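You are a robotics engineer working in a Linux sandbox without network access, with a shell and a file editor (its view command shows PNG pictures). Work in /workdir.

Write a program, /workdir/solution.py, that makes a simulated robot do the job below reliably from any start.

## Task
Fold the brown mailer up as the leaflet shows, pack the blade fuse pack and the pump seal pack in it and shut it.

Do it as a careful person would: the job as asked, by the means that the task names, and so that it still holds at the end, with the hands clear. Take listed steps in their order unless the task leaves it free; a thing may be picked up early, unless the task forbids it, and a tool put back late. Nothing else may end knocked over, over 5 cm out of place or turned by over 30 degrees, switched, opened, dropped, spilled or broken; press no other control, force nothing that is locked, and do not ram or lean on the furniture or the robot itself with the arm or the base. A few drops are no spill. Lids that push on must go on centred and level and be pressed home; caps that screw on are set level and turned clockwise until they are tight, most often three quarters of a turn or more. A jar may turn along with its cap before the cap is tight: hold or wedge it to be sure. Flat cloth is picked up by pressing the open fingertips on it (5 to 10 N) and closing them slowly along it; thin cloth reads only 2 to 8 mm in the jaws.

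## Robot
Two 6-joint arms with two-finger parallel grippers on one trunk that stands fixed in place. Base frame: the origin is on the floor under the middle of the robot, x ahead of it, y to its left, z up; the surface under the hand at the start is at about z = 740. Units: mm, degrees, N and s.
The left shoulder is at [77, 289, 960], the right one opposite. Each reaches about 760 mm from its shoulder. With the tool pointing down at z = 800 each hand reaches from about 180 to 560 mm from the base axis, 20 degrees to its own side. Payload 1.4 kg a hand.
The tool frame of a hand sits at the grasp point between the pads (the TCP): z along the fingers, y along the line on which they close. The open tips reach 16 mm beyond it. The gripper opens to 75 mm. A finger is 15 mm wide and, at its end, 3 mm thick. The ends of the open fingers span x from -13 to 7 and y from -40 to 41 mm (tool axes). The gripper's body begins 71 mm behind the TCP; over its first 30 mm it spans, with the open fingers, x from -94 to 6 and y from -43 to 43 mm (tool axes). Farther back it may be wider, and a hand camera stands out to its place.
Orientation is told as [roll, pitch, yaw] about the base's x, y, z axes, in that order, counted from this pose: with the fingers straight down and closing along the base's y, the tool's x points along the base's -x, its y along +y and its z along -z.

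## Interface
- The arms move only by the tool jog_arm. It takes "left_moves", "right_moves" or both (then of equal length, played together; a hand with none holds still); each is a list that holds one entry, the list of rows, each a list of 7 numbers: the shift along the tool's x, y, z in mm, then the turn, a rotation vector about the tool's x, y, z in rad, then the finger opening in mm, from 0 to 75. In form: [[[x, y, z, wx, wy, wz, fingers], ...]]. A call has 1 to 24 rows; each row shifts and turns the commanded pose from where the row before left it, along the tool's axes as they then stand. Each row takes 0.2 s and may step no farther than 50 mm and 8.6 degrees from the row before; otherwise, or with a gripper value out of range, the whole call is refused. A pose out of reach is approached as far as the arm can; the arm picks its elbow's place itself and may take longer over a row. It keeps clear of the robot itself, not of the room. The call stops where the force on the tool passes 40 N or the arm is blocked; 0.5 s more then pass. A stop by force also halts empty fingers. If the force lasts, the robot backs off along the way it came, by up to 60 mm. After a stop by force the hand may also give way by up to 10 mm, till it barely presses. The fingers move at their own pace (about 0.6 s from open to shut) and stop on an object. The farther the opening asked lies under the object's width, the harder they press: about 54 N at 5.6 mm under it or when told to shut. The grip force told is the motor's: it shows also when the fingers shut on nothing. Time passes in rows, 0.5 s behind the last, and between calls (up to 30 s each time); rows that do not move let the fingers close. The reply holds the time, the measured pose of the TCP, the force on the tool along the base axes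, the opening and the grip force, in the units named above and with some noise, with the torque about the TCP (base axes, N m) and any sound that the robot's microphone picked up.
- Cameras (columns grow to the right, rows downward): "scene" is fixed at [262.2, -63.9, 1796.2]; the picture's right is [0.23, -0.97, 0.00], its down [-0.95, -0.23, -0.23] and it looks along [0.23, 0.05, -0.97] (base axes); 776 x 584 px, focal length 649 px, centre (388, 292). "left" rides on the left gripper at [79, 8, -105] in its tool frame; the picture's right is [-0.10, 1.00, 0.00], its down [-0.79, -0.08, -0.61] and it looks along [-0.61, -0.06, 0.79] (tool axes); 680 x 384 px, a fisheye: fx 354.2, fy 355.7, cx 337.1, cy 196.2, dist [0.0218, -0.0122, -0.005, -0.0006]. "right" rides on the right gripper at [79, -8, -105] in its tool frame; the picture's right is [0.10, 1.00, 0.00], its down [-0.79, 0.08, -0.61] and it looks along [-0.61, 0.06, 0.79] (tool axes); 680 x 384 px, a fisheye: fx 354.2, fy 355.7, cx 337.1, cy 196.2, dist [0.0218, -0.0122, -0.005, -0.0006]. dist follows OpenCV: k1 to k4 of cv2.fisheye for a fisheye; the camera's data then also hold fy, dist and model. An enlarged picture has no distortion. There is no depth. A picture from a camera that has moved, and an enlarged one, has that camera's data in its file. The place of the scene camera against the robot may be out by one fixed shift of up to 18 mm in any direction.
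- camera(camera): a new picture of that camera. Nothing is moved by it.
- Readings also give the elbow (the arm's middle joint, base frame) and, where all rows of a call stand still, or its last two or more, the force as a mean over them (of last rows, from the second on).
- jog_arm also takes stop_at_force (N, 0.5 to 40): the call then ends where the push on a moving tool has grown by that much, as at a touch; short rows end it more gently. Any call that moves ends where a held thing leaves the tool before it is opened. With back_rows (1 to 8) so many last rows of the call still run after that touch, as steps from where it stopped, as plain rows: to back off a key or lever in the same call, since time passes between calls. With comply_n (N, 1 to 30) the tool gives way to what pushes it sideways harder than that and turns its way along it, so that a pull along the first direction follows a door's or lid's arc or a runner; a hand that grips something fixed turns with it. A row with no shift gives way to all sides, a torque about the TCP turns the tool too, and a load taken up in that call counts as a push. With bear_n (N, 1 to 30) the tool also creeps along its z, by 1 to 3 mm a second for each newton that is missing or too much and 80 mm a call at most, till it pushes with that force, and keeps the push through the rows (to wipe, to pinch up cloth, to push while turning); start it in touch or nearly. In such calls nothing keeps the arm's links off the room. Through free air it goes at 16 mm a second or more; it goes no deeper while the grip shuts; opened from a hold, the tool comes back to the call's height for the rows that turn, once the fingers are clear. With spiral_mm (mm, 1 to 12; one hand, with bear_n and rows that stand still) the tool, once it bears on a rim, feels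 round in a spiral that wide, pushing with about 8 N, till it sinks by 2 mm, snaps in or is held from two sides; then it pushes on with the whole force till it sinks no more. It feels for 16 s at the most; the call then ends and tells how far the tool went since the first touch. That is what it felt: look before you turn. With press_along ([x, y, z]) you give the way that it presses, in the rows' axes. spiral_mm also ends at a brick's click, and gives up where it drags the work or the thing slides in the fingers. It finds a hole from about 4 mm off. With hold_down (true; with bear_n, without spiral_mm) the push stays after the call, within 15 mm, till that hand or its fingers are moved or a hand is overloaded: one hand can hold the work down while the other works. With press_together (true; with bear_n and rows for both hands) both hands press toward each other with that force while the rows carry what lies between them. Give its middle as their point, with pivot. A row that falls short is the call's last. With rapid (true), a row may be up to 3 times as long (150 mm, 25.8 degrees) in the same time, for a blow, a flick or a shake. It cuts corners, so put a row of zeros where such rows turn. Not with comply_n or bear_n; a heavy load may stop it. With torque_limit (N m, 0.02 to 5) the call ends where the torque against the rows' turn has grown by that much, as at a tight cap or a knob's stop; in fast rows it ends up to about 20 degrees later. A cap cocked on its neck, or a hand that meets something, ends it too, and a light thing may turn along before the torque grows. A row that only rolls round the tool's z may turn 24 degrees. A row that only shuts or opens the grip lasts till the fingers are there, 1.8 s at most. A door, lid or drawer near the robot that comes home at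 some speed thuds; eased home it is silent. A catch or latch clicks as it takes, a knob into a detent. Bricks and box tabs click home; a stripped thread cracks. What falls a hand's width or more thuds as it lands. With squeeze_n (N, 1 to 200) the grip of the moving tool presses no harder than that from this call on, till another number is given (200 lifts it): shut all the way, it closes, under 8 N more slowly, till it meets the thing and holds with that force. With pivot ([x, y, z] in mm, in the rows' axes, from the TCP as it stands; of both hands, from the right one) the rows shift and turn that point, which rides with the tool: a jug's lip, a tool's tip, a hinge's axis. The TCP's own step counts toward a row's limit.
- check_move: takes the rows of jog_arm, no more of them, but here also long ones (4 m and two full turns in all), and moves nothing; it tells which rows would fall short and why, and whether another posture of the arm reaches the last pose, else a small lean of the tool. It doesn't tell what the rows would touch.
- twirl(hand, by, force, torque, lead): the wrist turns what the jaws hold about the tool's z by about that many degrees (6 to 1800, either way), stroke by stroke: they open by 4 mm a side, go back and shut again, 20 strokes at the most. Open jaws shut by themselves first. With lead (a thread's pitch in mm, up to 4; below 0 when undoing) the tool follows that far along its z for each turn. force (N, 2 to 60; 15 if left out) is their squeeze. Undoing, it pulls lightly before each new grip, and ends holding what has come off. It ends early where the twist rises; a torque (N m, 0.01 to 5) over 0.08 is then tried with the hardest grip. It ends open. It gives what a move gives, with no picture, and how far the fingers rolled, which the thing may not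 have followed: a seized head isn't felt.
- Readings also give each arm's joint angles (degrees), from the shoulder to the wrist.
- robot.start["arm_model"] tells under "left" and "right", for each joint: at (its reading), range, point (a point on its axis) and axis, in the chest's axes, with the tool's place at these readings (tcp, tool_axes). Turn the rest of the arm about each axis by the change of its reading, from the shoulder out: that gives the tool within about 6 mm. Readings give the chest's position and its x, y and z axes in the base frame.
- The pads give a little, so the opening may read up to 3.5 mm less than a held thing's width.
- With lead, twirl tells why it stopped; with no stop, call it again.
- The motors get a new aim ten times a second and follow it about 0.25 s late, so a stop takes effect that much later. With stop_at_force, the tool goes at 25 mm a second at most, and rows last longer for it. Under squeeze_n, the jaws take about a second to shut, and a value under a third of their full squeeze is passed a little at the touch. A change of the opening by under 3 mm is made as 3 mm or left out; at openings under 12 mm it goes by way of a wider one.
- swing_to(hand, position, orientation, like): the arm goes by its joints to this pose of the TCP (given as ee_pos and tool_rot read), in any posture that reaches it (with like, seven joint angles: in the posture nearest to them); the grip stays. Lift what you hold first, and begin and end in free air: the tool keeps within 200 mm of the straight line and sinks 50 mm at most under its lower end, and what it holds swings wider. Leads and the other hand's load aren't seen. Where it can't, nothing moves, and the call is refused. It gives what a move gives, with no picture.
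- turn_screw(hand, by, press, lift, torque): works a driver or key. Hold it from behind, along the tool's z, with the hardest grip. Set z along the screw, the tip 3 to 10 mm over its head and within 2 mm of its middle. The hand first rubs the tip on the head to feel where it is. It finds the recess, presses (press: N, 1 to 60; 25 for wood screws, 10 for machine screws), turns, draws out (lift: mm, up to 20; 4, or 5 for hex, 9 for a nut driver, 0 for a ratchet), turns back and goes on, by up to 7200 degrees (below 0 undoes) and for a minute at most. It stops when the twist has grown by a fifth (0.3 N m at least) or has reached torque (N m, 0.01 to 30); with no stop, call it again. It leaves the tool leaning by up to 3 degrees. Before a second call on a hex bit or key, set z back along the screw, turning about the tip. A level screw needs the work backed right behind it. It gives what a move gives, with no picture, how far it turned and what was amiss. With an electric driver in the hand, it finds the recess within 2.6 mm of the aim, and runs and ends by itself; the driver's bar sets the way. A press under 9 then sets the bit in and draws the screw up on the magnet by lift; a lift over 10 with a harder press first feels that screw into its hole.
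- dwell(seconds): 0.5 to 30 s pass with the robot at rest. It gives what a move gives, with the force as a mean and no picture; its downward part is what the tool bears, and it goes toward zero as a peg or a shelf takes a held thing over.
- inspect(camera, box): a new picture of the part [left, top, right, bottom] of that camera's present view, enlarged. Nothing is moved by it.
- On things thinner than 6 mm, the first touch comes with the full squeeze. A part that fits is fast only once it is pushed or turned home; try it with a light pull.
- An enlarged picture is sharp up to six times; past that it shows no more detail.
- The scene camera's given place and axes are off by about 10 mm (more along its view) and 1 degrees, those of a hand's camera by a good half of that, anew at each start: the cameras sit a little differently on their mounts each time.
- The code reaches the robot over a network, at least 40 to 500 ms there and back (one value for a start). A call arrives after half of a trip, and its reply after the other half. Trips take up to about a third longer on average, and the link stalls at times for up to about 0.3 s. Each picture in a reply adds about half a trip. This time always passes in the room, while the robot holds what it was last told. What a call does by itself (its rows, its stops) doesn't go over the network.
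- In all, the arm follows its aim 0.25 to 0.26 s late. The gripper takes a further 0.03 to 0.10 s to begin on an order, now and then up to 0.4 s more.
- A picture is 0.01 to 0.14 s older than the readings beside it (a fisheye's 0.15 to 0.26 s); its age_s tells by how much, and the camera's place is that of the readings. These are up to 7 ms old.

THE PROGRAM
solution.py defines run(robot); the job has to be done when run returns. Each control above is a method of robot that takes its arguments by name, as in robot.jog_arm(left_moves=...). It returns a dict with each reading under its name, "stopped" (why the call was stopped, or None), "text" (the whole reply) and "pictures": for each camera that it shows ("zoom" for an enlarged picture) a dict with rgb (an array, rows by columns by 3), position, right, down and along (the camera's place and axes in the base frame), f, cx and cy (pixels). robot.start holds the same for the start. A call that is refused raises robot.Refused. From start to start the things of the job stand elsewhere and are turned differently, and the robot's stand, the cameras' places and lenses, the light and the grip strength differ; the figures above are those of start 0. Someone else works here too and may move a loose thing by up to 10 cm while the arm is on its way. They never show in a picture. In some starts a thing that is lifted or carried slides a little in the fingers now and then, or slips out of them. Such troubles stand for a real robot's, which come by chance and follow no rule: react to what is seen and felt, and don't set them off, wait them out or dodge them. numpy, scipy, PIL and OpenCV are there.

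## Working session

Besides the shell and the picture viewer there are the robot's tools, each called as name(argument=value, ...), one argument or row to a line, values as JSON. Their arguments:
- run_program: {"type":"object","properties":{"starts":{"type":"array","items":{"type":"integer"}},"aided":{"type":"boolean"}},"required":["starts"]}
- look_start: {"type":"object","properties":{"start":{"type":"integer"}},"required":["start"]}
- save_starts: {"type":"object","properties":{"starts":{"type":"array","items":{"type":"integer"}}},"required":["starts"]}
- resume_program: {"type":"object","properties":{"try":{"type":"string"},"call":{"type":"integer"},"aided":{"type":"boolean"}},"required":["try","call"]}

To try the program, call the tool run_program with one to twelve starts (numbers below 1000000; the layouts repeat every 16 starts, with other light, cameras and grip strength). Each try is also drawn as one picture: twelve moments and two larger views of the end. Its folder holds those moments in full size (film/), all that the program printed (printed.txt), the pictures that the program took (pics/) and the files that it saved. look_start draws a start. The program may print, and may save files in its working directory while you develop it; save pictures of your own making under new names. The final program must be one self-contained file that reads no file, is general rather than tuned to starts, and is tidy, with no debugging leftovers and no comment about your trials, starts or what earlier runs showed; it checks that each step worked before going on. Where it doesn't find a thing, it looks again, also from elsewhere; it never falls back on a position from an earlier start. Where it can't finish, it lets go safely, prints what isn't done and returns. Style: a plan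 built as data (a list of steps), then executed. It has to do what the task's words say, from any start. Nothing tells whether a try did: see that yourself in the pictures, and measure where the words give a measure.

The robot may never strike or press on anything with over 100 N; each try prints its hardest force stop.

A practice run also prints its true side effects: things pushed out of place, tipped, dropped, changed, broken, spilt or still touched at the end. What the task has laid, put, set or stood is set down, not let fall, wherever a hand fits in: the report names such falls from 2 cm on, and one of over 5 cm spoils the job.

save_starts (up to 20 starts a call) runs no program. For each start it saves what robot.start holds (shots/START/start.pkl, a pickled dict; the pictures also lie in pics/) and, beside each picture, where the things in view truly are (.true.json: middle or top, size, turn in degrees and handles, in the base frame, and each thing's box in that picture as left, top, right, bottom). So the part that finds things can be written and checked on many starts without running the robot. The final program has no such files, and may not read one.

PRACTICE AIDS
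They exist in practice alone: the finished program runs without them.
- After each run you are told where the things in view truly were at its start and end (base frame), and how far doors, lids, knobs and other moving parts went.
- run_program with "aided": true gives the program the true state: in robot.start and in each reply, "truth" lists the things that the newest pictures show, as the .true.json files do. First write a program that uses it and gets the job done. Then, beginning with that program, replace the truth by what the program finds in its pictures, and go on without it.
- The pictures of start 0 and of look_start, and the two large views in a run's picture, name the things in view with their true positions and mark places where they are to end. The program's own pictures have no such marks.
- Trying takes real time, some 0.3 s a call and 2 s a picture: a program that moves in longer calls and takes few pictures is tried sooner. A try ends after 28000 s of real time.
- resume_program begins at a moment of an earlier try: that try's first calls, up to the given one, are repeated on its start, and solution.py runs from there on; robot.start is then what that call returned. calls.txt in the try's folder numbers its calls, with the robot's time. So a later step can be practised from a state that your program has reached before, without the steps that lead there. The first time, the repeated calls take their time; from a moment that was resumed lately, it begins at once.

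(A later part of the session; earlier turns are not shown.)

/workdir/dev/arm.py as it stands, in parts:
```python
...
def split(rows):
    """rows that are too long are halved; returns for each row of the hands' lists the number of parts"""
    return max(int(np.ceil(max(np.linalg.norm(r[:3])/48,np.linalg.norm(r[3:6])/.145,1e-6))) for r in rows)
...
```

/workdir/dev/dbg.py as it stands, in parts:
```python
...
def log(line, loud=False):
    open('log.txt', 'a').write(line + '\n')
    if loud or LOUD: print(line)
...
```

```bash
cd /workdir; cut -c1-230 runs/078_start4/log.txt | head -150; ls runs/078_start4 runs/078_start4/film
```

```text
19 roll the right side wall in call 327 t=741
      .329 raise_side r[170 -23 84] e[1 -1 -2] p[-0.4 0  0.3] g75 | eBL=96 eFL=90 eFR=91 F=89 B=79 oR=48 tR=5 iR=5 eBR=92 lid=4 | 370 -4 -88
      .330 raise_side r[149 -24 98] e[-0 -2 -0] p[-0.7 -0  0.4] g75 | oR=60 | 370 -4 -88
      .331 raise_side r[126 -23 108] e[1 -1 -0] p[-0.7 0.2 0.2] g75 | oR=73 | 370 -4 -88
      .332 raise_side r[103 -23 112] e[1 -1 1] p[-0.9 0.3 0.1] g75 | oR=85 | 370 -4 -88
      .333 roll_side r[80 -22 115] e[-3 0 6] p[-2.1 -0 -0.6] g75 | oR=90 tR=12 iR=11 | 370 -4 -88
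      .334 roll_side r[66 -22 107] e[-4 -0 5] p[-1.6 -0 -1.7] g75 | tR=27 iR=14 | 370 -4 -88
      .335 roll_side r[55 -22 94] e[-3 -0 1] p[-0.8 -0 -2.7] g75 | tR=47 | 370 -4 -88
      .336 roll_side r[49 -22 77] e[1 -0 -3] p[0.2 0 -3.1] g75 | tR=64 iR=18 eBR=94 | 370 -4 -88
      .337 roll_side r[49 -23 58] e[6 -1 -6] p[0.3 0 -3 ] g75 | tR=70 iR=36 | 370 -4 -88
      .338 roll_side r[44 -22 49] e[1 -0 -3] p[-0.3 0.1 -2.4] g63 | iR=46 eBR=98 | 370 -4 -88
      .339 roll_side r[46 -22 39] e[-2 -0 -1] p[-0.4 0.1 -2 ] g54 | oR=88 tR=72 iR=54 eBR=91 | 370 -4 -88
      .340 roll_side r[57 -21 32] e[0 1 1] p[-0.2 0.1 -1.6] g41 | tR=70 iR=71 | 370 -4 -88
      .341 roll_side r[57 -21 31] e[0 1 -1] p[0 0 -2] g43 | eBR=89 | 370 -4 -88
      .342 let_go l[57 -57 49] e[3 2 0] p[-0 0 0] g3 |  | 369 -1 -87
      .344 let_go l[171 -60 134] e[1 10 4] p[-0 0 0] g36 | F=85 | 369 -3 -87
      .345 roll_side r[62 -23 20] e[-7 -1 -4] p[0 0 -2] g43 | B=81 oR=90 iR=86 eBR=93 | 367 -1 -88
      .346 roll_side r[71 -25 20] e[-4 -3 -3] p[0 0 -2] g38 | tR=68 iR=95 | 366 -3 -89
  >>#347 stopped in row 5 (right hand): the held thing left the tool; the commanded pose is now the measured one
      .350 roll_side r[107 -26 33] e[-5 -1 -4] p[0 0 -2] g22 | tR=65 iR=114 eBR=90 | 369 -1 -90
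      .353 relax | tR=60 iR=119 | 372 1 -89 tilt3
   FAULT clamp skipped
      .355 roll_side r[85 -18 122] e[2 3 3] p[0 0 0] g60 | eFR=90 oR=52 tR=39 iR=70 eBR=86 | 373 -9 -88
      .356 see l[231 -21 231] e[-0 1 -2] p[-0 0 0] g36 r[228 -45 237] e[-0 1 4] p[0 0 0] g60 |  | 373 -9 -88
   #359 372,-9,-87 d-1,-0,1 q514/521 v3 L52 F=85 B=81 lid=4 eFL=88 eBL=96 eFR=90 eBR=94 oR=50(52) tR=49(39) iR=63(70)
19 roll the right side wall in call 359 t=790
      .360 hold l[53 -61 46] e[1 -4 -3] p[-0 0 0] g36 |  | 373 -9 -88
      .362 hold l[53 -66 42] e[1 -6 -3] p[-0  0 -19] g3 | F=90 | 371 -9 -87
   #364 369,-10,-87 d-2,-1,0 q309/313 v2 eBR=94(86) iR=62(70)
      .365 raise_side r[140 -26 32] e[-1 -4 -3] p[0 0 0] g75 |  | 371 -9 -87
      .366 raise_side r[130 -17 49] e[-5 5 7] p[-1.1 0  1 ] g75 | oR=58 | 371 -9 -87
      .367 raise_side r[124 -19 51] e[-4 3 5] p[-0.9 -0.4 0.1] g75 | oR=64 | 371 -9 -87
      .368 raise_side r[117 -25 52] e[-2 -3 1] p[-0.7 -0.7 -0.6] g75 | oR=69 | 371 -9 -87
      .369 raise_side r[106 -26 54] e[-4 -4 1] p[-0.6 -0.4 -0.9] g75 | oR=81 eBR=88 | 371 -9 -87
      .370 raise_side r[102 -25 50] e[0 -3 -3] p[-0.2 -0 -1.3] g75 | oR=86 | 371 -9 -87
      .371 raise_side r[103 -25 50] e[2 -3 -3] p[-0.2 -0 -1.3] g60 | oR=84 | 371 -9 -87
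      .372 roll_side r[41 -27 49] e[-2 -5 -2] p[-0.5 0 -2.1] g63 | tR=37 iR=81 eBR=100 | 371 -9 -87
      .373 roll_side r[48 -24 39] e[-0 -2 -1] p[-0.3 0.4 -1.7] g54 | tR=44 iR=86 eBR=89 | 371 -9 -87
      .374 roll_side r[58 -21 31] e[1 1 0] p[-0.3 0.6 -1.2] g42 | oR=87 tR=50 iR=92 | 371 -9 -87
      .375 roll_side r[58 -21 30] e[-0 -0 -1] p[0 0 -2] g42 |  | 371 -9 -87
      .376 let_go l[53 -58 45] e[-0 4 3] p[-0 0 0] g3 |  | 371 -9 -87
      .378 let_go l[170 -60 132] e[0 10 2] p[-0 0 0] g36 | F=85 | 371 -9 -87
      .379 roll_side r[64 -25 20] e[-5 -3 -4] p[0 0 -2] g42 | oR=89 tR=54 iR=104 | 369 -6 -88
      .380 roll_side r[73 -26 19] e[-2 -4 -3] p[0 0 -2] g38 | tR=58 iR=107 | 370 -8 -89
      .381 roll_side r[108 -27 34] e[-4 -2 -3] p[0 0 -2] g23 | tR=61 iR=118 | 373 -8 -90
      .384 clamp r[84 -26 29] e[-10 -1 -4] p[1 -0 -7] g20 |  | 375 5 -91
      .385 clamp r[82 -26 28] e[-12 -1 -5] p[2 -0 -10] g21 |  | 377 7 -91
      .386 back_wall_at l[105 116 118] e[-1 -2 -1] p[-0 0 0] g0 |  | 377 7 -91
      .387 back_wall_at l[105 99 129] e[-1 0 -1] p[0 -0.1 0 ] g0 |  | 377 7 -91
      .388 back_wall_at l[107 88 131] e[1 3 -3] p[0.1 -0.3 0.1] g0 | wL=4 lid=8 | 377 7 -91
      .389 back_wall_at l[106 77 138] e[0 7 1] p[-0 -0.7 0.4] g0 | tR=63 lid=14 | 376 7 -91
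      .390 back_wall_at l[107 67 139] e[1 13 3] p[-0 -1.3 0.2] g0 | lid=18 tk=-2 | 375 8 -91
      .391 clamp r[82 -27 28] e[-12 -2 -5] p[2 -0 -10] g22 | B=82 | 375 8 -91 tilt1
  !! clamp:1499 arms 32 cmd wp0
      .392 clamp r[82 -27 28] e[-13 -2 -5] p[2.6  0 -12 ] g25 | iR=116 | 375 9 -91
  !! clamp:1499 arms 20 cmd wp0
      .393 clamp r[83 -27 28] e[-13 -2 -4] p[2.8  0 -12 ] g29 | tR=65 | 374 9 -91
  !! clamp:1499 arms 12 cmd wp0
      .394 clamp r[84 -27 27] e[-13 -2 -4] p[3  0 -12] g32 | iR=114 | 374 9 -91
      .395 back_wall_at l[201 53 151] e[0 3 2] p[-0 0 0] g0 | wL=1 tR=67 lid=8 | 374 9 -91
      .396 relax | tR=63 iR=117 | 377 13 -91 tilt1
      .398 roll_side r[71 -23 114] e[3 -0 3] p[0 0 0] g60 | oR=52 tR=39 iR=71 eBR=86 | 376 0 -89
      .399 see l[230 -24 236] e[-2 -3 3] p[-0 0 0] g0 r[227 -46 238] e[-0 1 5] p[0 0 0] g60 |  | 376 0 -89
   #402 375,-1,-89 d-1,-1,0 q513/523 v3 L50 oR=50 tR=50(39) iR=63(71)
19 roll the right side wall in call 402 t=865
      .403 hold l[52 -59 46] e[-0 -3 -3] p[-0 0 0] g36 |  | 376 0 -89
      .405 hold l[52 -64 43] e[1 -6 -3] p[-0  0 -19] g3 | F=90 B=80 | 376 0 -89
   #407 374,-0,-89 d-2,-0,0 q316/320 v2 eBR=94(86) iR=63(71)
      .408 raise_side r[141 -25 33] e[0 -3 -2] p[0 0 0] g75 |  | 376 0 -89
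      .409 raise_side r[132 -18 46] e[-3 4 5] p[-1.1 -0  1 ] g75 | oR=55 | 376 0 -89
      .410 raise_side r[124 -21 51] e[-3 1 5] p[-1 -0.4 0.3] g75 | oR=64 | 376 0 -89
      .411 raise_side r[117 -25 51] e[-2 -3 1] p[-0.8 -0.5 -0.4] g75 | oR=70 | 376 0 -89
      .412 raise_side r[109 -25 52] e[-1 -3 -0] p[-0.7 -0.2 -0.7] g75 | oR=78 eBR=88 | 376 0 -89
      .413 raise_side r[99 -24 52] e[-2 -2 -1] p[-0.6 0 -1 ] g75 | oR=89 eBR=90 | 376 0 -89
      .414 raise_side r[101 -24 51] e[-0 -2 -2] p[-0.6 0 -1 ] g60 | oR=86 | 376 0 -89
      .415 roll_side r[41 -26 50] e[-2 -4 -1] p[-0.5 0 -2.1] g63 | oR=85 iR=80 eBR=96 | 376 0 -89
      .416 roll_side r[48 -24 39] e[-1 -2 -1] p[-0.3 0.3 -1.8] g54 | tR=43 iR=87 eBR=88 | 376 0 -89
      .417 roll_side r[57 -21 30] e[0 1 -0] p[-0.3 0.5 -1.3] g43 | oR=87 tR=50 iR=92 | 376 0 -89
      .418 roll_side r[57 -22 29] e[1 -1 -2] p[0 0 -2] g43 |  | 376 0 -89
      .419 let_go l[51 -57 46] e[-0 4 3] p[-0 0 0] g3 | iR=94 | 376 0 -89
      .421 let_go l[169 -59 133] e[-1 11 3] p[-0 0 0] g36 | F=85 | 376 -1 -89
      .422 roll_side r[64 -25 19] e[-6 -3 -5] p[0 0 -2] g43 | oR=89 tR=54 iR=104 | 374 3 -90
      .423 roll_side r[73 -26 19] e[-2 -4 -3] p[0 0 -2] g38 | tR=56 iR=109 | 375 1 -91
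      .424 roll_side r[108 -27 32] e[-3 -2 -5] p[0 0 -2] g24 | tR=59 iR=119 | 377 0 -92
      .427 clamp r[86 -25 29] e[-9 -1 -5] p[1 -0 -7] g20 | eBR=90 | 381 12 -93
      .428 clamp r[86 -26 28] e[-10 -2 -5] p[2 -0 -10] g22 | tR=61 | 381 13 -93
      .429 back_wall_at l[105 118 117] e[-1 -0 -1] p[-0 0 0] g0 |  | 381 13 -93
      .430 back_wall_at l[105 101 131] e[-1 1 2] p[-0 -0.1 0 ] g0 |  | 381 13 -93
      .431 back_wall_at l[106 86 132] e[0 1 -2] p[0.1 -0.3 -0.1] g0 | lid=9 | 381 13 -93
      .432 back_wall_at l[106 75 137] e[0 6 1] p[0.1 -0.6 0.1] g0 | wL=4 lid=16 | 381 13 -93
      .433 back_wall_at l[107 66 141] e[1 12 5] p[0.1 -1.3 -0 ] g0 | wL=8 iR=117 lid=20 | 381 13 -93
      .434 clamp r[86 -27 28] e[-10 -2 -5] p[2 -0 -10] g23 | B=82 | 381 13 -93
  !! clamp:1499 arms 32 cmd wp1
      .435 clamp r[87 -27 28] e[-10 -3 -5] p[2.6  0 -12 ] g26 | wL=6 | 380 13 -93
  !! clamp:1499 arms 21 cmd wp0
      .436 clamp r[87 -27 27] e[-11 -3 -4] p[2.8 -0 -12 ] g29 | tR=63 | 380 14 -93
  !! clamp:1499 arms 14 cmd wp1
      .437 clamp r[88 -27 27] e[-11 -3 -4] p[3 -0 -12] g33 | iR=115 | 380 14 -93
      .438 back_wall_at l[200 54 155] e[-1 3 6] p[-0 0 0] g0 | wL=1 tR=65 lid=9 | 380 13 -93
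      .439 relax | tR=62 iR=118 | 385 21 -94 tilt2
      .441 roll_side r[74 -21 117] e[4 0 4] p[0 0 0] g60 | oR=52 tR=39 iR=72 eBR=85 | 383 6 -92
      .442 see l[230 -29 238] e[-1 -1 5] p[-0 0 0] g0 r[230 -38 238] e[0 1 5] p[0 0 0] g60 |  | 383 6 -92
   #445 382,6,-91 d-1,0,1 q498/508 v3 L47 lid=9 oR=50(52) tR=50(39) iR=64(72)
19 roll the right side wall in call 445 t=940
      .446 hold l[51 -58 48] e[-1 -2 -1] p[-0 0 0] g36 |  | 383 6 -92
      .448 hold l[50 -57 49] e[-1 1 2] p[-0 0 0] g3 | F=89 B=80 | 370 0 -91 tilt1
      .449 hold l[50 -61 48] e[0 -4 -1] p[-0  0 -19] g3 |  | 369 1 -90
   #451 366,2,-90 d-3,1,0 q287/290 v2 eBR=94(85) iR=63(72)
      .452 raise_side r[141 -26 33] e[-0 -4 -1] p[0 0 0] g75 |  | 369 1 -90
      .453 raise_side r[131 -16 48] e[-4 6 7] p[-1.1 0  1 ] g75 | oR=57 | 369 1 -90
      .454 raise_side r[124 -23 51] e[-3 -1 5] p[-0.9 -0.5 0.1] g75 | oR=64 | 369 1 -90
      .455 raise_side r[118 -26 52] e[-1 -4 2] p[-0.7 -0.4 -0.6] g75 | oR=69 | 369 1 -90
      .456 raise_side r[108 -26 55] e[-3 -4 2] p[-0.7 -0.1 -1 ] g75 | oR=81 eBR=88 | 369 1 -90
      .457 raise_side r[100 -24 53] e[-1 -2 -1] p[-0.5 0.3 -1.5] g75 | oR=88 eBR=90 | 369 1 -90
      .458 raise_side r[102 -24 52] e[0 -2 -2] p[-0.5 0.3 -1.5] g60 | oR=86 | 369 1 -90
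      .459 roll_side r[41 -25 51] e[-1 -3 0] p[-0.5 -0 -2.1] g63 | iR=79 eBR=99 | 369 1 -90
      .460 roll_side r[48 -25 39] e[-0 -3 -1] p[-0.4 0.3 -1.9] g54 | tR=42 iR=88 eBR=88 | 369 1 -90
      .461 roll_side r[57 -23 31] e[1 -1 1] p[-0.4 0.5 -1.5] g44 | tR=48 iR=93 | 369 1 -90
      .462 roll_side r[57 -23 31] e[-0 -0 -1] p[0 0 -2] g44 |  | 369 1 -90
      .463 let_go l[51 -57 47] e[1 2 -1] p[-0 0 0] g3 |  | 368 1 -90
      .465 let_go l[171 -61 134] e[1 9 4] p[-0 0 0] g36 | F=85 | 368 1 -90
      .466 roll_side r[63 -25 21] e[-7 -3 -3] p[0 0 -2] g44 | oR=89 tR=53 iR=103 | 367 6 -91
      .467 roll_side r[73 -26 21] e[-2 -4 -2] p[0 0 -2] g38 | tR=56 iR=109 | 367 3 -91
      .468 roll_side r[109 -27 34] e[-2 -2 -3] p[0 0 -2] g23 | oR=90 tR=60 iR=119 eBR=90 | 370 1 -92
      .471 clamp r[90 -25 29] e[-6 0 -3] p[1 0 -7] g21 |  | 374 9 -93
      .472 clamp r[90 -26 29] e[-8 -1 -3] p[2  0 -10] g22 |  | 374 10 -94
      .473 back_wall_at l[105 117 114] e[-1 -2 -4] p[-0 0 0] g0 |  | 374 10 -94
      .474 back_wall_at l[105 100 129] e[-1 -0 0] p[-0 -0.1 0 ] g0 |  | 374 10 -94
      .475 back_wall_at l[106 87 133] e[0 1 -2] p[0.1 -0.2 0 ] g0 | B=82 | 374 10 -94
      .476 back_wall_at l[107 76 136] e[1 6 -0] p[0.1 -0.5 0.2] g0 | wL=3 lid=15 | 374 10 -94
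      .477 back_wall_at l[107 65 139] e[1 11 3] p[-0.1 -1.2 0.1] g0 | wL=9 tR=62 lid=22 | 374 10 -94
      .478 clamp r[90 -26 29] e[-7 -1 -3] p[2  0 -10] g23 |  | 374 10 -94
  !! clamp:1499 arms 32 cmd wp0
      .479 clamp r[91 -27 28] e[-8 -2 -3] p[2.6 -0 -12 ] g26 |  | 374 10 -94
  !! clamp:1499 arms 22 cmd wp0
      .480 clamp r[92 -27 28] e[-8 -2 -2] p[2.8  0 -12 ] g29 | wL=7 iR=117 | 374 10 -94
  !! clamp:1499 arms 17 cmd wp0
      .481 clamp r[92 -28 28] e[-9 -3 -2] p[3  0 -12] g33 | tR=64 | 373 11 -95
      .482 back_wall_at l[200 52 153] e[-1 1 4] p[-0 0 0] g0 | wL=1 iR=115 lid=10 | 373 11 -95
      .483 relax | tR=61 iR=118 | 376 15 -95 tilt2
      .485 roll_side r[76 -23 119] e[0 1 4] p[0 0 0] g60 | oR=52 tR=39 iR=72 eBR=86 | 374 1 -93
      .486 see l[229 -34 236] e[-1 -1 3] p[-0 0 0] g0 r[228 -35 238] e[-2 0 5] p[0 0 0] g60 |  | 374 1 -93
   #489 373,2,-93 d-1,1,0 q474/511 v3 L45 eBR=94(86) oR=49(52) tR=49(39) iR=65(72)
19 roll the right side wall in call 489 t=1017
      .490 hold l[54 -59 47] e[2 -2 -2] p[-0 0 0] g36 |  | 374 1 -93
      .492 hold l[53 -63 45] e[0 -5 -1] p[-0  0 -19] g3 | F=90 | 373 2 -93
   #494 371,2,-92 d-2,-0,1 q258/263 v2 eBR=94(86) iR=64(72)
      .495 raise_side r[142 -27 32] e[1 -5 -2] p[0 0 0] g75 |  | 373 2 -93
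      .496 raise_side r[129 -17 50] e[-6 5 8] p[-1.1 -0  1 ] g75 | oR=59 | 373 2 -93
      .497 raise_side r[125 -24 50] e[-2 -2 4] p[-0.7 -0.4 -0 ] g75 | oR=62 | 373 2 -93
runs/078_start4:
calls.txt
ck_19.pkl
film
film.png
log.txt
pics
printed.txt
see_0359.pkl
see_0364.pkl
see_0402.pkl
see_0407.pkl
see_0445.pkl
see_0451.pkl
see_0489.pkl
see_0494.pkl
see_0532.pkl
see_0538.pkl
see_0576.pkl
solution.py

runs/078_start4/film:
00_0s.png
01_40s.png
02_77s.png
03_115s.png
04_168s.png
05_246s.png
06_345s.png
07_531s.png
08_752s.png
09_888s.png
10_1036s.png
11_1172s.png
```

View /workdir/runs/078_start4/film.png

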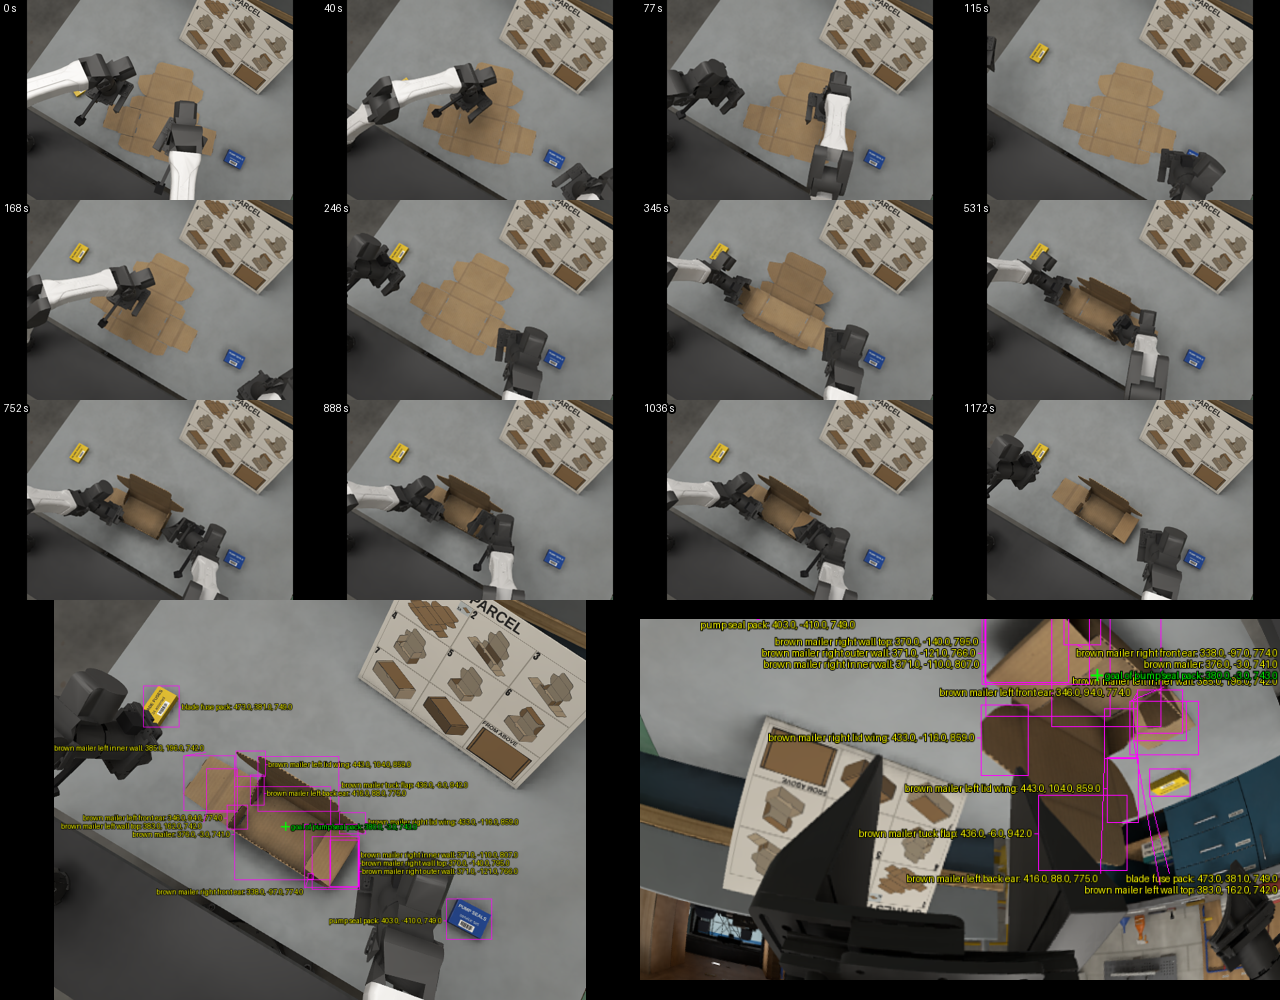

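```bash
cd /workdir; cat > /tmp/cl.py <<'E'
import re,sys,glob
for f in sorted(glob.glob('runs/07[4-8]_start*/log.txt')):
    st={}; out=[]; on=False
    for l in open(f):
        m=re.match(r'\d+ (.*) call',l)
        if m:
            if out: print(f[5:-8],'\n   '.join(out)); out=[]
            on='roll the right' in l
            if on: out=['']
        if l.startswith('      .'):
            p=l.split('|')
            for k,v in re.findall(r'(\w+)=(-?\d+)',p[1]): st[k]=int(v)
            if on and (' p[1 ' in l or 'p[2' in l or 'p[3' in l or 'relax' in l or 'g2' in p[0]):
                out.append(p[0].strip()[:75]+' | '+' '.join(f'{k}={st.get(k)}' for k in 'F B oR tR iR eBR eFR'.split())+(' CLICK' if 'click' in l.lower() else ''))
        elif on and 'lick' in l: out.append(l.strip()[:80])
    if out: print(f[5:-8],'\n   '.join(out))
E
python3 /tmp/cl.py | grep -v '^078' | head -150
```

```text
076_start1 
   .343 roll_side r[105 -26 31] e[-6 -1 -6] p[0 0 -2] g23 | F=85 B=84 oR=90 tR=68 iR=110 eBR=91 eFR=90
   .346 roll_side r[84 -23 27] e[-8 -0 -6] p[1 0 -7] g20 | F=85 B=84 oR=90 tR=71 iR=110 eBR=91 eFR=90
   .347 roll_side r[75 -20 27] e[-18  3 -6] p[2 0 -7] g21 | F=85 B=84 oR=90 tR=72 iR=108 eBR=91 eFR=90
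   .348 roll_side r[76 -21 26] e[-19  1 -5] p[2.6 -0 -7 ] g24 | F=85 B=84 oR=90 tR=75 iR=105 eBR=91 eFR=90
   .349 roll_side r[77 -23 27] e[-19 -1 -5] p[2.8 0 -7 ] g27 | F=85 B=84 oR=90 tR=77 iR=104 eBR=91 eFR=90
   .350 roll_side r[78 -24 28] e[-18 -1 -3] p[3 0 -7] g30 | F=85 B=84 oR=90 tR=77 iR=104 eBR=91 eFR=90
   .351 relax | F=85 B=84 oR=90 tR=77 iR=104 eBR=91 eFR=90
076_start11 
   .348 roll_side r[107 -22 34] e[-5 2 -3] p[0 0 -2] g23 | F=85 B=83 oR=90 tR=69 iR=110 eBR=90 eFR=89
   .351 roll_side r[90 -19 30] e[-5 2 -2] p[1 0 -7] g20 | F=85 B=83 oR=90 tR=69 iR=112 eBR=90 eFR=89
   .352 roll_side r[85 -19 30] e[-11  2 -2] p[2 0 -7] g22 | F=85 B=83 oR=90 tR=73 iR=107 eBR=90 eFR=89
   .353 roll_side r[84 -20 30] e[-13  1 -1] p[2.6 -0 -7 ] g24 | F=85 B=83 oR=90 tR=76 iR=104 eBR=90 eFR=89
   .354 roll_side r[85 -21 30] e[-13  0 -0] p[2.8 -0 -7 ] g28 | F=85 B=83 oR=90 tR=78 iR=104 eBR=90 eFR=89
   .355 roll_side r[86 -22 31] e[-13 -1  1] p[3 -0 -7] g30 | F=85 B=83 oR=90 tR=78 iR=101 eBR=90 eFR=89
   >>#356 heard: click, click
   .356 relax | F=85 B=83 oR=90 tR=78 iR=101 eBR=90 eFR=89
076_start13 
   .349 roll_side r[105 -27 32] e[-7 -2 -5] p[0 0 -2] g24 | F=85 B=83 oR=90 tR=69 iR=108 eBR=91 eFR=91
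   .352 roll_side r[87 -22 27] e[-6 2 -4] p[1 -0 -7] g20 | F=85 B=83 oR=90 tR=69 iR=110 eBR=91 eFR=91
   .353 roll_side r[82 -23 27] e[-12  1 -3] p[2 -0 -7] g22 | F=85 B=83 oR=90 tR=69 iR=110 eBR=91 eFR=91
   .354 roll_side r[83 -24 27] e[-13 -1 -3] p[2.6 0 -7 ] g25 | F=85 B=83 oR=90 tR=71 iR=110 eBR=91 eFR=91
   .355 roll_side r[83 -25 26] e[-13 -1 -3] p[2.8 -0 -7 ] g28 | F=85 B=83 oR=90 tR=71 iR=108 eBR=91 eFR=91
   .356 roll_side r[84 -26 26] e[-13 -2 -2] p[3 -0 -7] g32 | F=85 B=83 oR=90 tR=73 iR=108 eBR=91 eFR=91
   .357 relax | F=85 B=83 oR=90 tR=73 iR=106 eBR=91 eFR=91
076_start3 
   .339 roll_side r[105 -24 34] e[-6 1 -3] p[0 0 -2] g22 | F=85 B=83 oR=90 tR=68 iR=110 eBR=90 eFR=91
   .342 roll_side r[87 -21 30] e[-6 1 -2] p[1 -0 -7] g20 | F=85 B=83 oR=90 tR=68 iR=110 eBR=90 eFR=91
   .343 roll_side r[83 -21 30] e[-11  1 -2] p[2 -0 -7] g22 | F=85 B=83 oR=90 tR=73 iR=107 eBR=90 eFR=91
   .344 roll_side r[81 -21 30] e[-14  0 -2] p[2.6 0 -7 ] g24 | F=85 B=83 oR=90 tR=75 iR=105 eBR=90 eFR=91
   .345 roll_side r[82 -22 30] e[-14 -1 -1] p[2.8 0 -7 ] g28 | F=85 B=83 oR=90 tR=75 iR=105 eBR=90 eFR=91
   .346 roll_side r[83 -23 30] e[-14 -2  1] p[3 -0 -7] g31 | F=85 B=83 oR=90 tR=79 iR=101 eBR=90 eFR=91
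   >>#347 heard: click, click
   .347 relax | F=85 B=83 oR=90 tR=79 iR=101 eBR=90 eFR=91
076_start8 
   .372 roll_side r[105 -26 31] e[-7 -1 -6] p[0 0 -2] g24 | F=85 B=83 oR=90 tR=69 iR=109 eBR=91 eFR=90
   .375 roll_side r[88 -23 28] e[-6 1 -1] p[1 -0 -7] g21 | F=85 B=83 oR=90 tR=69 iR=109 eBR=91 eFR=90
   .376 roll_side r[86 -24 27] e[-9 0 -1] p[2 -0 -7] g23 | F=85 B=83 oR=90 tR=71 iR=109 eBR=91 eFR=90
   .377 roll_side r[83 -23 27] e[-12  1 -1] p[2.6 0 -7 ] g26 | F=85 B=83 oR=90 tR=71 iR=109 eBR=91 eFR=90
   .378 roll_side r[82 -24 27] e[-14 -0 -0] p[2.8 -0 -7 ] g29 | F=85 B=83 oR=90 tR=74 iR=106 eBR=91 eFR=90
   .379 roll_side r[83 -25 27] e[-14 -1  0] p[3 -0 -7] g33 | F=85 B=83 oR=90 tR=74 iR=106 eBR=91 eFR=90
   .380 relax | F=85 B=83 oR=90 tR=74 iR=106 eBR=91 eFR=90
076_start9 
   .400 roll_side r[106 -25 32] e[-5 -0 -5] p[0 0 -2] g23 | F=86 B=82 oR=90 tR=68 iR=110 eBR=89 eFR=89
   .403 roll_side r[87 -22 30] e[-7 1 -2] p[1 -0 -7] g20 | F=86 B=82 oR=90 tR=68 iR=112 eBR=89 eFR=89
   .404 roll_side r[81 -22 30] e[-14  1 -2] p[2 -0 -7] g22 | F=86 B=82 oR=90 tR=68 iR=112 eBR=89 eFR=89
   .405 roll_side r[81 -23 30] e[-15 -0 -2] p[2.6 0 -7 ] g25 | F=86 B=82 oR=90 tR=68 iR=112 eBR=89 eFR=89
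   .406 roll_side r[82 -23 29] e[-15 -0 -2] p[2.8 -0 -7 ] g28 | F=86 B=82 oR=90 tR=70 iR=110 eBR=89 eFR=89
   .407 roll_side r[83 -23 30] e[-14 -1 -0] p[3 -0 -7] g32 | F=86 B=82 oR=90 tR=70 iR=110 eBR=89 eFR=89
   .408 relax | F=86 B=82 oR=90 tR=70 iR=110 eBR=89 eFR=89
077_start0 
   .398 roll_side r[109 -24 32] e[-3 1 -5] p[0 0 -2] g23 | F=85 B=82 oR=90 tR=70 iR=111 eBR=90 eFR=91
   .401 relax | F=85 B=82 oR=90 tR=70 iR=111 eBR=90 eFR=91
077_start0 
   .429 roll_side r[84 -17 33] e[1 0 -2] p[1 -0 -7] g63 | F=85 B=92 oR=84 tR=24 iR=90 eBR=134 eFR=91
   .433 roll_side r[99 -27 23] e[16 -10 -12] p[2 -0 -10] g46 | F=84 B=81 oR=72 tR=42 iR=57 eBR=93 eFR=86
   .434 roll_side r[99 -27 23] e[14 -10 -11] p[2.6  0 -12 ] g46 | F=84 B=81 oR=74 tR=42 iR=57 eBR=93 eFR=86
   .435 roll_side r[97 -26 24] e[12 -9 -9] p[2.8 -0 -12 ] g46 | F=84 B=81 oR=78 tR=43 iR=54 eBR=93 eFR=86
   .436 roll_side r[96 -26 25] e[10 -8 -7] p[3 -0 -12] g45 | F=84 B=81 oR=81 tR=43 iR=54 eBR=93 eFR=88
   .437 relax | F=82 B=81 oR=81 tR=43 iR=54 eBR=93 eFR=88
077_start0 
   .467 roll_side r[80 -22 41] e[-4 -2 -0] p[1 -0 -7] g64 | F=85 B=92 oR=88 tR=15 iR=97 eBR=143 eFR=89
   .471 roll_side r[94 -29 26] e[10 -10 -14] p[2 -0 -10] g43 | F=85 B=81 oR=74 tR=35 iR=55 eBR=93 eFR=87
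   .472 roll_side r[93 -29 27] e[8 -9 -13] p[2.6  0 -12 ] g43 | F=85 B=81 oR=76 tR=37 iR=55 eBR=93 eFR=87
   .473 roll_side r[92 -29 28] e[6 -10 -11] p[2.8 -0 -12 ] g43 | F=85 B=81 oR=79 tR=37 iR=53 eBR=93 eFR=87
   .474 roll_side r[91 -29 28] e[5 -9 -10] p[3 -0 -12] g43 | F=85 B=81 oR=82 tR=39 iR=53 eBR=93 eFR=87
   .475 relax | F=85 B=81 oR=82 tR=39 iR=53 eBR=93 eFR=87
077_start0 
   .508 roll_side r[91 -29 33] e[6 -12 -12] p[1 0 -7] g38 | F=82 B=80 oR=71 tR=34 iR=48 eBR=93 eFR=86
   .509 roll_side r[90 -29 35] e[5 -12 -10] p[2  0 -10] g37 | F=82 B=80 oR=74 tR=34 iR=48 eBR=93 eFR=86
   .510 roll_side r[90 -29 35] e[3 -11 -9] p[2.6 -0 -12 ] g38 | F=82 B=80 oR=76 tR=37 iR=46 eBR=93 eFR=86
   .511 roll_side r[90 -28 36] e[2 -11 -8] p[2.8  0 -12 ] g38 | F=82 B=80 oR=78 tR=37 iR=46 eBR=93 eFR=86
   .512 roll_side r[90 -28 36] e[1 -11 -6] p[3 -0 -12] g38 | F=82 B=80 oR=81 tR=39 iR=46 eBR=93 eFR=87
   .513 relax | F=82 B=80 oR=81 tR=39 iR=46 eBR=93 eFR=87
077_start0 
077_start0 
077_start10 
   .365 roll_side r[106 -25 33] e[-6 -1 -4] p[0 0 -2] g24 | F=85 B=83 oR=90 tR=69 iR=109 eBR=89 eFR=90
   .368 roll_side r[91 -24 29] e[-3 -0 -2] p[1 -0 -7] g21 | F=85 B=83 oR=90 tR=69 iR=111 eBR=89 eFR=90
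   .369 roll_side r[90 -25 28] e[-5 -1 -3] p[2 -0 -10] g23 | F=85 B=83 oR=90 tR=71 iR=111 eBR=89 eFR=90
   .370 roll_side r[90 -25 27] e[-6 -2 -3] p[2.6 -0 -12 ] g26 | F=85 B=83 oR=90 tR=71 iR=108 eBR=89 eFR=90
   .371 roll_side r[90 -26 27] e[-8 -2 -2] p[2.8 -0 -12 ] g29 | F=85 B=83 oR=90 tR=73 iR=108 eBR=89 eFR=90
   .372 roll_side r[88 -26 26] e[-10 -3 -2] p[3 -0 -12] g32 | F=85 B=83 oR=90 tR=75 iR=105 eBR=89 eFR=90
   .373 relax | F=85 B=83 oR=90 tR=75 iR=105 eBR=89 eFR=90
077_start12 
   .351 roll_side r[105 -26 33] e[-6 -2 -4] p[0 0 -2] g24 | F=87 B=82 oR=90 tR=68 iR=108 eBR=90 eFR=91
   .354 relax | F=87 B=82 oR=90 tR=68 iR=111 eBR=90 eFR=91
077_start12 
077_start12 
   .405 roll_side r[81 -18 42] e[-2 -1 -0] p[1 -0 -7] g64 | F=85 B=92 oR=87 tR=15 iR=97 eBR=137 eFR=88
   .406 roll_side r[84 -18 41] e[0 -1 -1] p[2 -0 -10] g63 | F=85 B=92 oR=87 tR=21 iR=92 eBR=135 eFR=88
   .410 roll_side r[105 -26 44] e[20 -9 3] p[2.6  0 -12 ] g34 | F=77 B=81 oR=78 tR=43 iR=41 eBR=88 eFR=86
   .411 roll_side r[103 -26 45] e[18 -9 4] p[2.8  0 -12 ] g34 | F=77 B=81 oR=78 tR=43 iR=41 eBR=88 eFR=86
   .412 roll_side r[102 -26 45] e[16 -9 5] p[3 -0 -12] g34 | F=77 B=81 oR=81 tR=43 iR=41 eBR=88 eFR=86
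   .413 relax | F=77 B=81 oR=83 tR=43 iR=41 eBR=88 eFR=86
077_start12 
   .442 roll_side r[83 -17 43] e[1 -1 -1] p[1 0 -7] g63 | F=85 B=92 oR=85 tR=22 iR=93 eBR=130 eFR=89
   .446 roll_side r[96 -27 29] e[14 -11 -14] p[2  0 -10] g42 | F=83 B=81 oR=74 tR=38 iR=51 eBR=88 eFR=86
   .447 roll_side r[96 -27 30] e[12 -11 -13] p[2.6  0 -12 ] g42 | F=83 B=81 oR=77 tR=38 iR=51 eBR=88 eFR=86
   .448 roll_side r[94 -28 31] e[10 -12 -11] p[2.8  0 -12 ] g42 | F=83 B=81 oR=80 tR=38 iR=51 eBR=88 eFR=86
   .449 roll_side r[94 -28 32] e[9 -12 -10] p[3  0 -12] g42 | F=83 B=81 oR=83 tR=40 iR=51 eBR=88 eFR=88
   .450 relax | F=83 B=81 oR=83 tR=40 iR=49 eBR=88 eFR=88
077_start12 
   .480 roll_side r[79 -20 42] e[0 -1 -1] p[1 -0 -7] g63 | F=85 B=91 oR=83 tR=18 iR=95 eBR=136 eFR=88
   .484 roll_side r[97 -26 44] e[18 -8 2] p[2 -0 -10] g33 | F=73 B=82 oR=73 tR=41 iR=40 eBR=88 eFR=83
   .485 roll_side r[96 -27 44] e[16 -8 3] p[2.6 -0 -12 ] g33 | F=73 B=82 oR=75 tR=41 iR=40 eBR=88 eFR=83
   .486 roll_side r[95 -27 45] e[14 -8 4] p[2.8 -0 -12 ] g33 | F=73 B=82 oR=78 tR=42 iR=40 eBR=88 eFR=83
   .487 roll_side r[94 -26 46] e[12 -7 6] p[3  0 -12] g33 | F=73 B=82 oR=80 tR=42 iR=40 eBR=88 eFR=86
   .488 relax | F=73 B=82 oR=86 tR=39 iR=34 eBR=88 eFR=88
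077_start12 
   .517 roll_side r[84 -18 44] e[-0 -1 0] p[1 0 -7] g63 | F=85 B=91 oR=82 tR=22 iR=91 eBR=142 eFR=88
   .521 roll_side r[96 -27 26] e[11 -10 -17] p[2  0 -10] g45 | F=85 B=81 oR=72 tR=38 iR=56 eBR=88 eFR=86
   .522 roll_side r[95 -27 27] e[9 -10 -16] p[2.6  0 -12 ] g44 | F=85 B=81 oR=75 tR=38 iR=56 eBR=88 eFR=86
   .523 roll_side r[94 -27 28] e[7 -9 -14] p[2.8 -0 -12 ] g44 | F=85 B=81 oR=79 tR=38 iR=54 eBR=88 eFR=86
   .524 roll_side r[93 -26 29] e[5 -9 -13] p[3  0 -12] g44 | F=85 B=81 oR=82 tR=40 iR=54 eBR=88 eFR=88
   .525 relax | F=85 B=81 oR=82 tR=40 iR=54 eBR=88 eFR=88
077_start14 
   .357 roll_side r[109 -26 33] e[-3 -2 -4] p[0 0 -2] g24 | F=85 B=84 oR=90 tR=68 iR=108 eBR=91 eFR=91
   .360 roll_side r[93 -24 29] e[-4 1 -2] p[1 -0 -7] g20 | F=85 B=84 oR=90 tR=68 iR=110 eBR=91 eFR=91
   .361 roll_side r[91 -24 28] e[-8 0 -2] p[2 -0 -10] g22 | F=85 B=84 oR=90 tR=74 iR=106 eBR=91 eFR=91
   .362 roll_side r[89 -25 27] e[-10 -0 -3] p[2.6 -0 -12 ] g25 | F=85 B=84 oR=90 tR=77 iR=103 eBR=91 eFR=91
   .363 roll_side r[90 -25 27] e[-10 -0 -2] p[2.8  0 -12 ] g29 | F=85 B=84 oR=90 tR=79 iR=101 eBR=91 eFR=91
   >>#364 heard: click, click
   .364 roll_side r[87 -26 26] e[-14 -1 -2] p[3 -0 -12] g31 | F=85 B=84 oR=90 tR=79 iR=101 eBR=91 eFR=91
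   .365 relax | F=85 B=84 oR=90 tR=79 iR=101 eBR=91 eFR=91
077_start15 
   .368 roll_side r[105 -22 33] e[-7 2 -4] p[0 0 -2] g23 | F=85 B=83 oR=90 tR=69 iR=109 eBR=89 eFR=91
   .371 roll_side r[90 -21 29] e[-5 1 -1] p[1 0 -7] g20 | F=85 B=83 oR=90 tR=69 iR=110 eBR=89 eFR=91
   .372 roll_side r[89 -22 29] e[-6 -0 -1] p[2  0 -10] g23 | F=85 B=83 oR=90 tR=72 iR=108 eBR=89 eFR=91
   .373 roll_side r[90 -22 28] e[-6 -0 -1] p[2.6 -0 -12 ] g26 | F=85 B=83 oR=90 tR=74 iR=107 eBR=89 eFR=91
   .374 roll_side r[89 -23 28] e[-8 -1 -0] p[2.8  0 -12 ] g29 | F=85 B=83 oR=90 tR=74 iR=107 eBR=89 eFR=91
   .375 roll_side r[88 -23 28] e[-10 -1  1] p[3  0 -12] g32 | F=85 B=83 oR=90 tR=76 iR=104 eBR=89 eFR=91
   .376 relax | F=85 B=83 oR=90 tR=76 iR=104 eBR=89 eFR=91
077_start2 
   .349 roll_side r[105 -25 33] e[-7 -0 -5] p[0 0 -2] g23 | F=86 B=83 oR=90 tR=69 iR=110 eBR=92 eFR=89
   .352 roll_side r[87 -21 29] e[-6 2 -1] p[1 -0 -7] g20 | F=86 B=83 oR=90 tR=69 iR=110 eBR=90 eFR=89
   .353 roll_side r[88 -21 29] e[-7 2 -1] p[2 -0 -10] g23 | F=86 B=83 oR=90 tR=69 iR=110 eBR=90 eFR=89
   .354 roll_side r[87 -22 28] e[-8 1 -1] p[2.6  0 -12 ] g26 | F=86 B=83 oR=90 tR=71 iR=110 eBR=90 eFR=89
   .355 roll_side r[86 -23 28] e[-10  0 -1] p[2.8 -0 -12 ] g29 | F=86 B=83 oR=90 tR=71 iR=108 eBR=90 eFR=89
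   .356 roll_side r[87 -23 27] e[-10 -0 -1] p[3 -0 -12] g33 | F=86 B=83 oR=90 tR=74 iR=108 eBR=90 eFR=89
   .357 relax | F=86 B=83 oR=90 tR=74 iR=108 eBR=90 eFR=89
077_start3 
   .362 roll_side r[106 -24 35] e[-5 0 -2] p[0 0 -2] g23 | F=85 B=82 oR=90 tR=69 iR=109 eBR=90 eFR=89
   .365 roll_side r[93 -23 31] e[-3 -0 -0] p[1 -0 -7] g20 | F=85 B=82 oR=90 tR=69 iR=111 eBR=90 eFR=89
   .366 roll_side r[91 -23 31] e[-6 -0 -0] p[2 -0 -10] g23 | F=85 B=82 oR=90 tR=73 iR=107 eBR=90 eFR=89
   .367 roll_side r[92 -23 31] e[-6 -1 0] p[2.6 -0 -12 ] g26 | F=85 B=82 oR=90 tR=75 iR=106 eBR=90 eFR=89
   .368 roll_side r[92 -24 30] e[-7 -1 0] p[2.8 -0 -12 ] g29 | F=85 B=82 oR=90 tR=75 iR=106 eBR=90 eFR=89
   .369 roll_side r[92 -24 30] e[-8 -1 0] p[3  0 -12] g32 | F=85 B=82 oR=90 tR=78 iR=102 eBR=90 eFR=89
   .370 relax | F=85 B=82 oR=90 tR=78 iR=102 eBR=90 eFR=89
077_start4 
```

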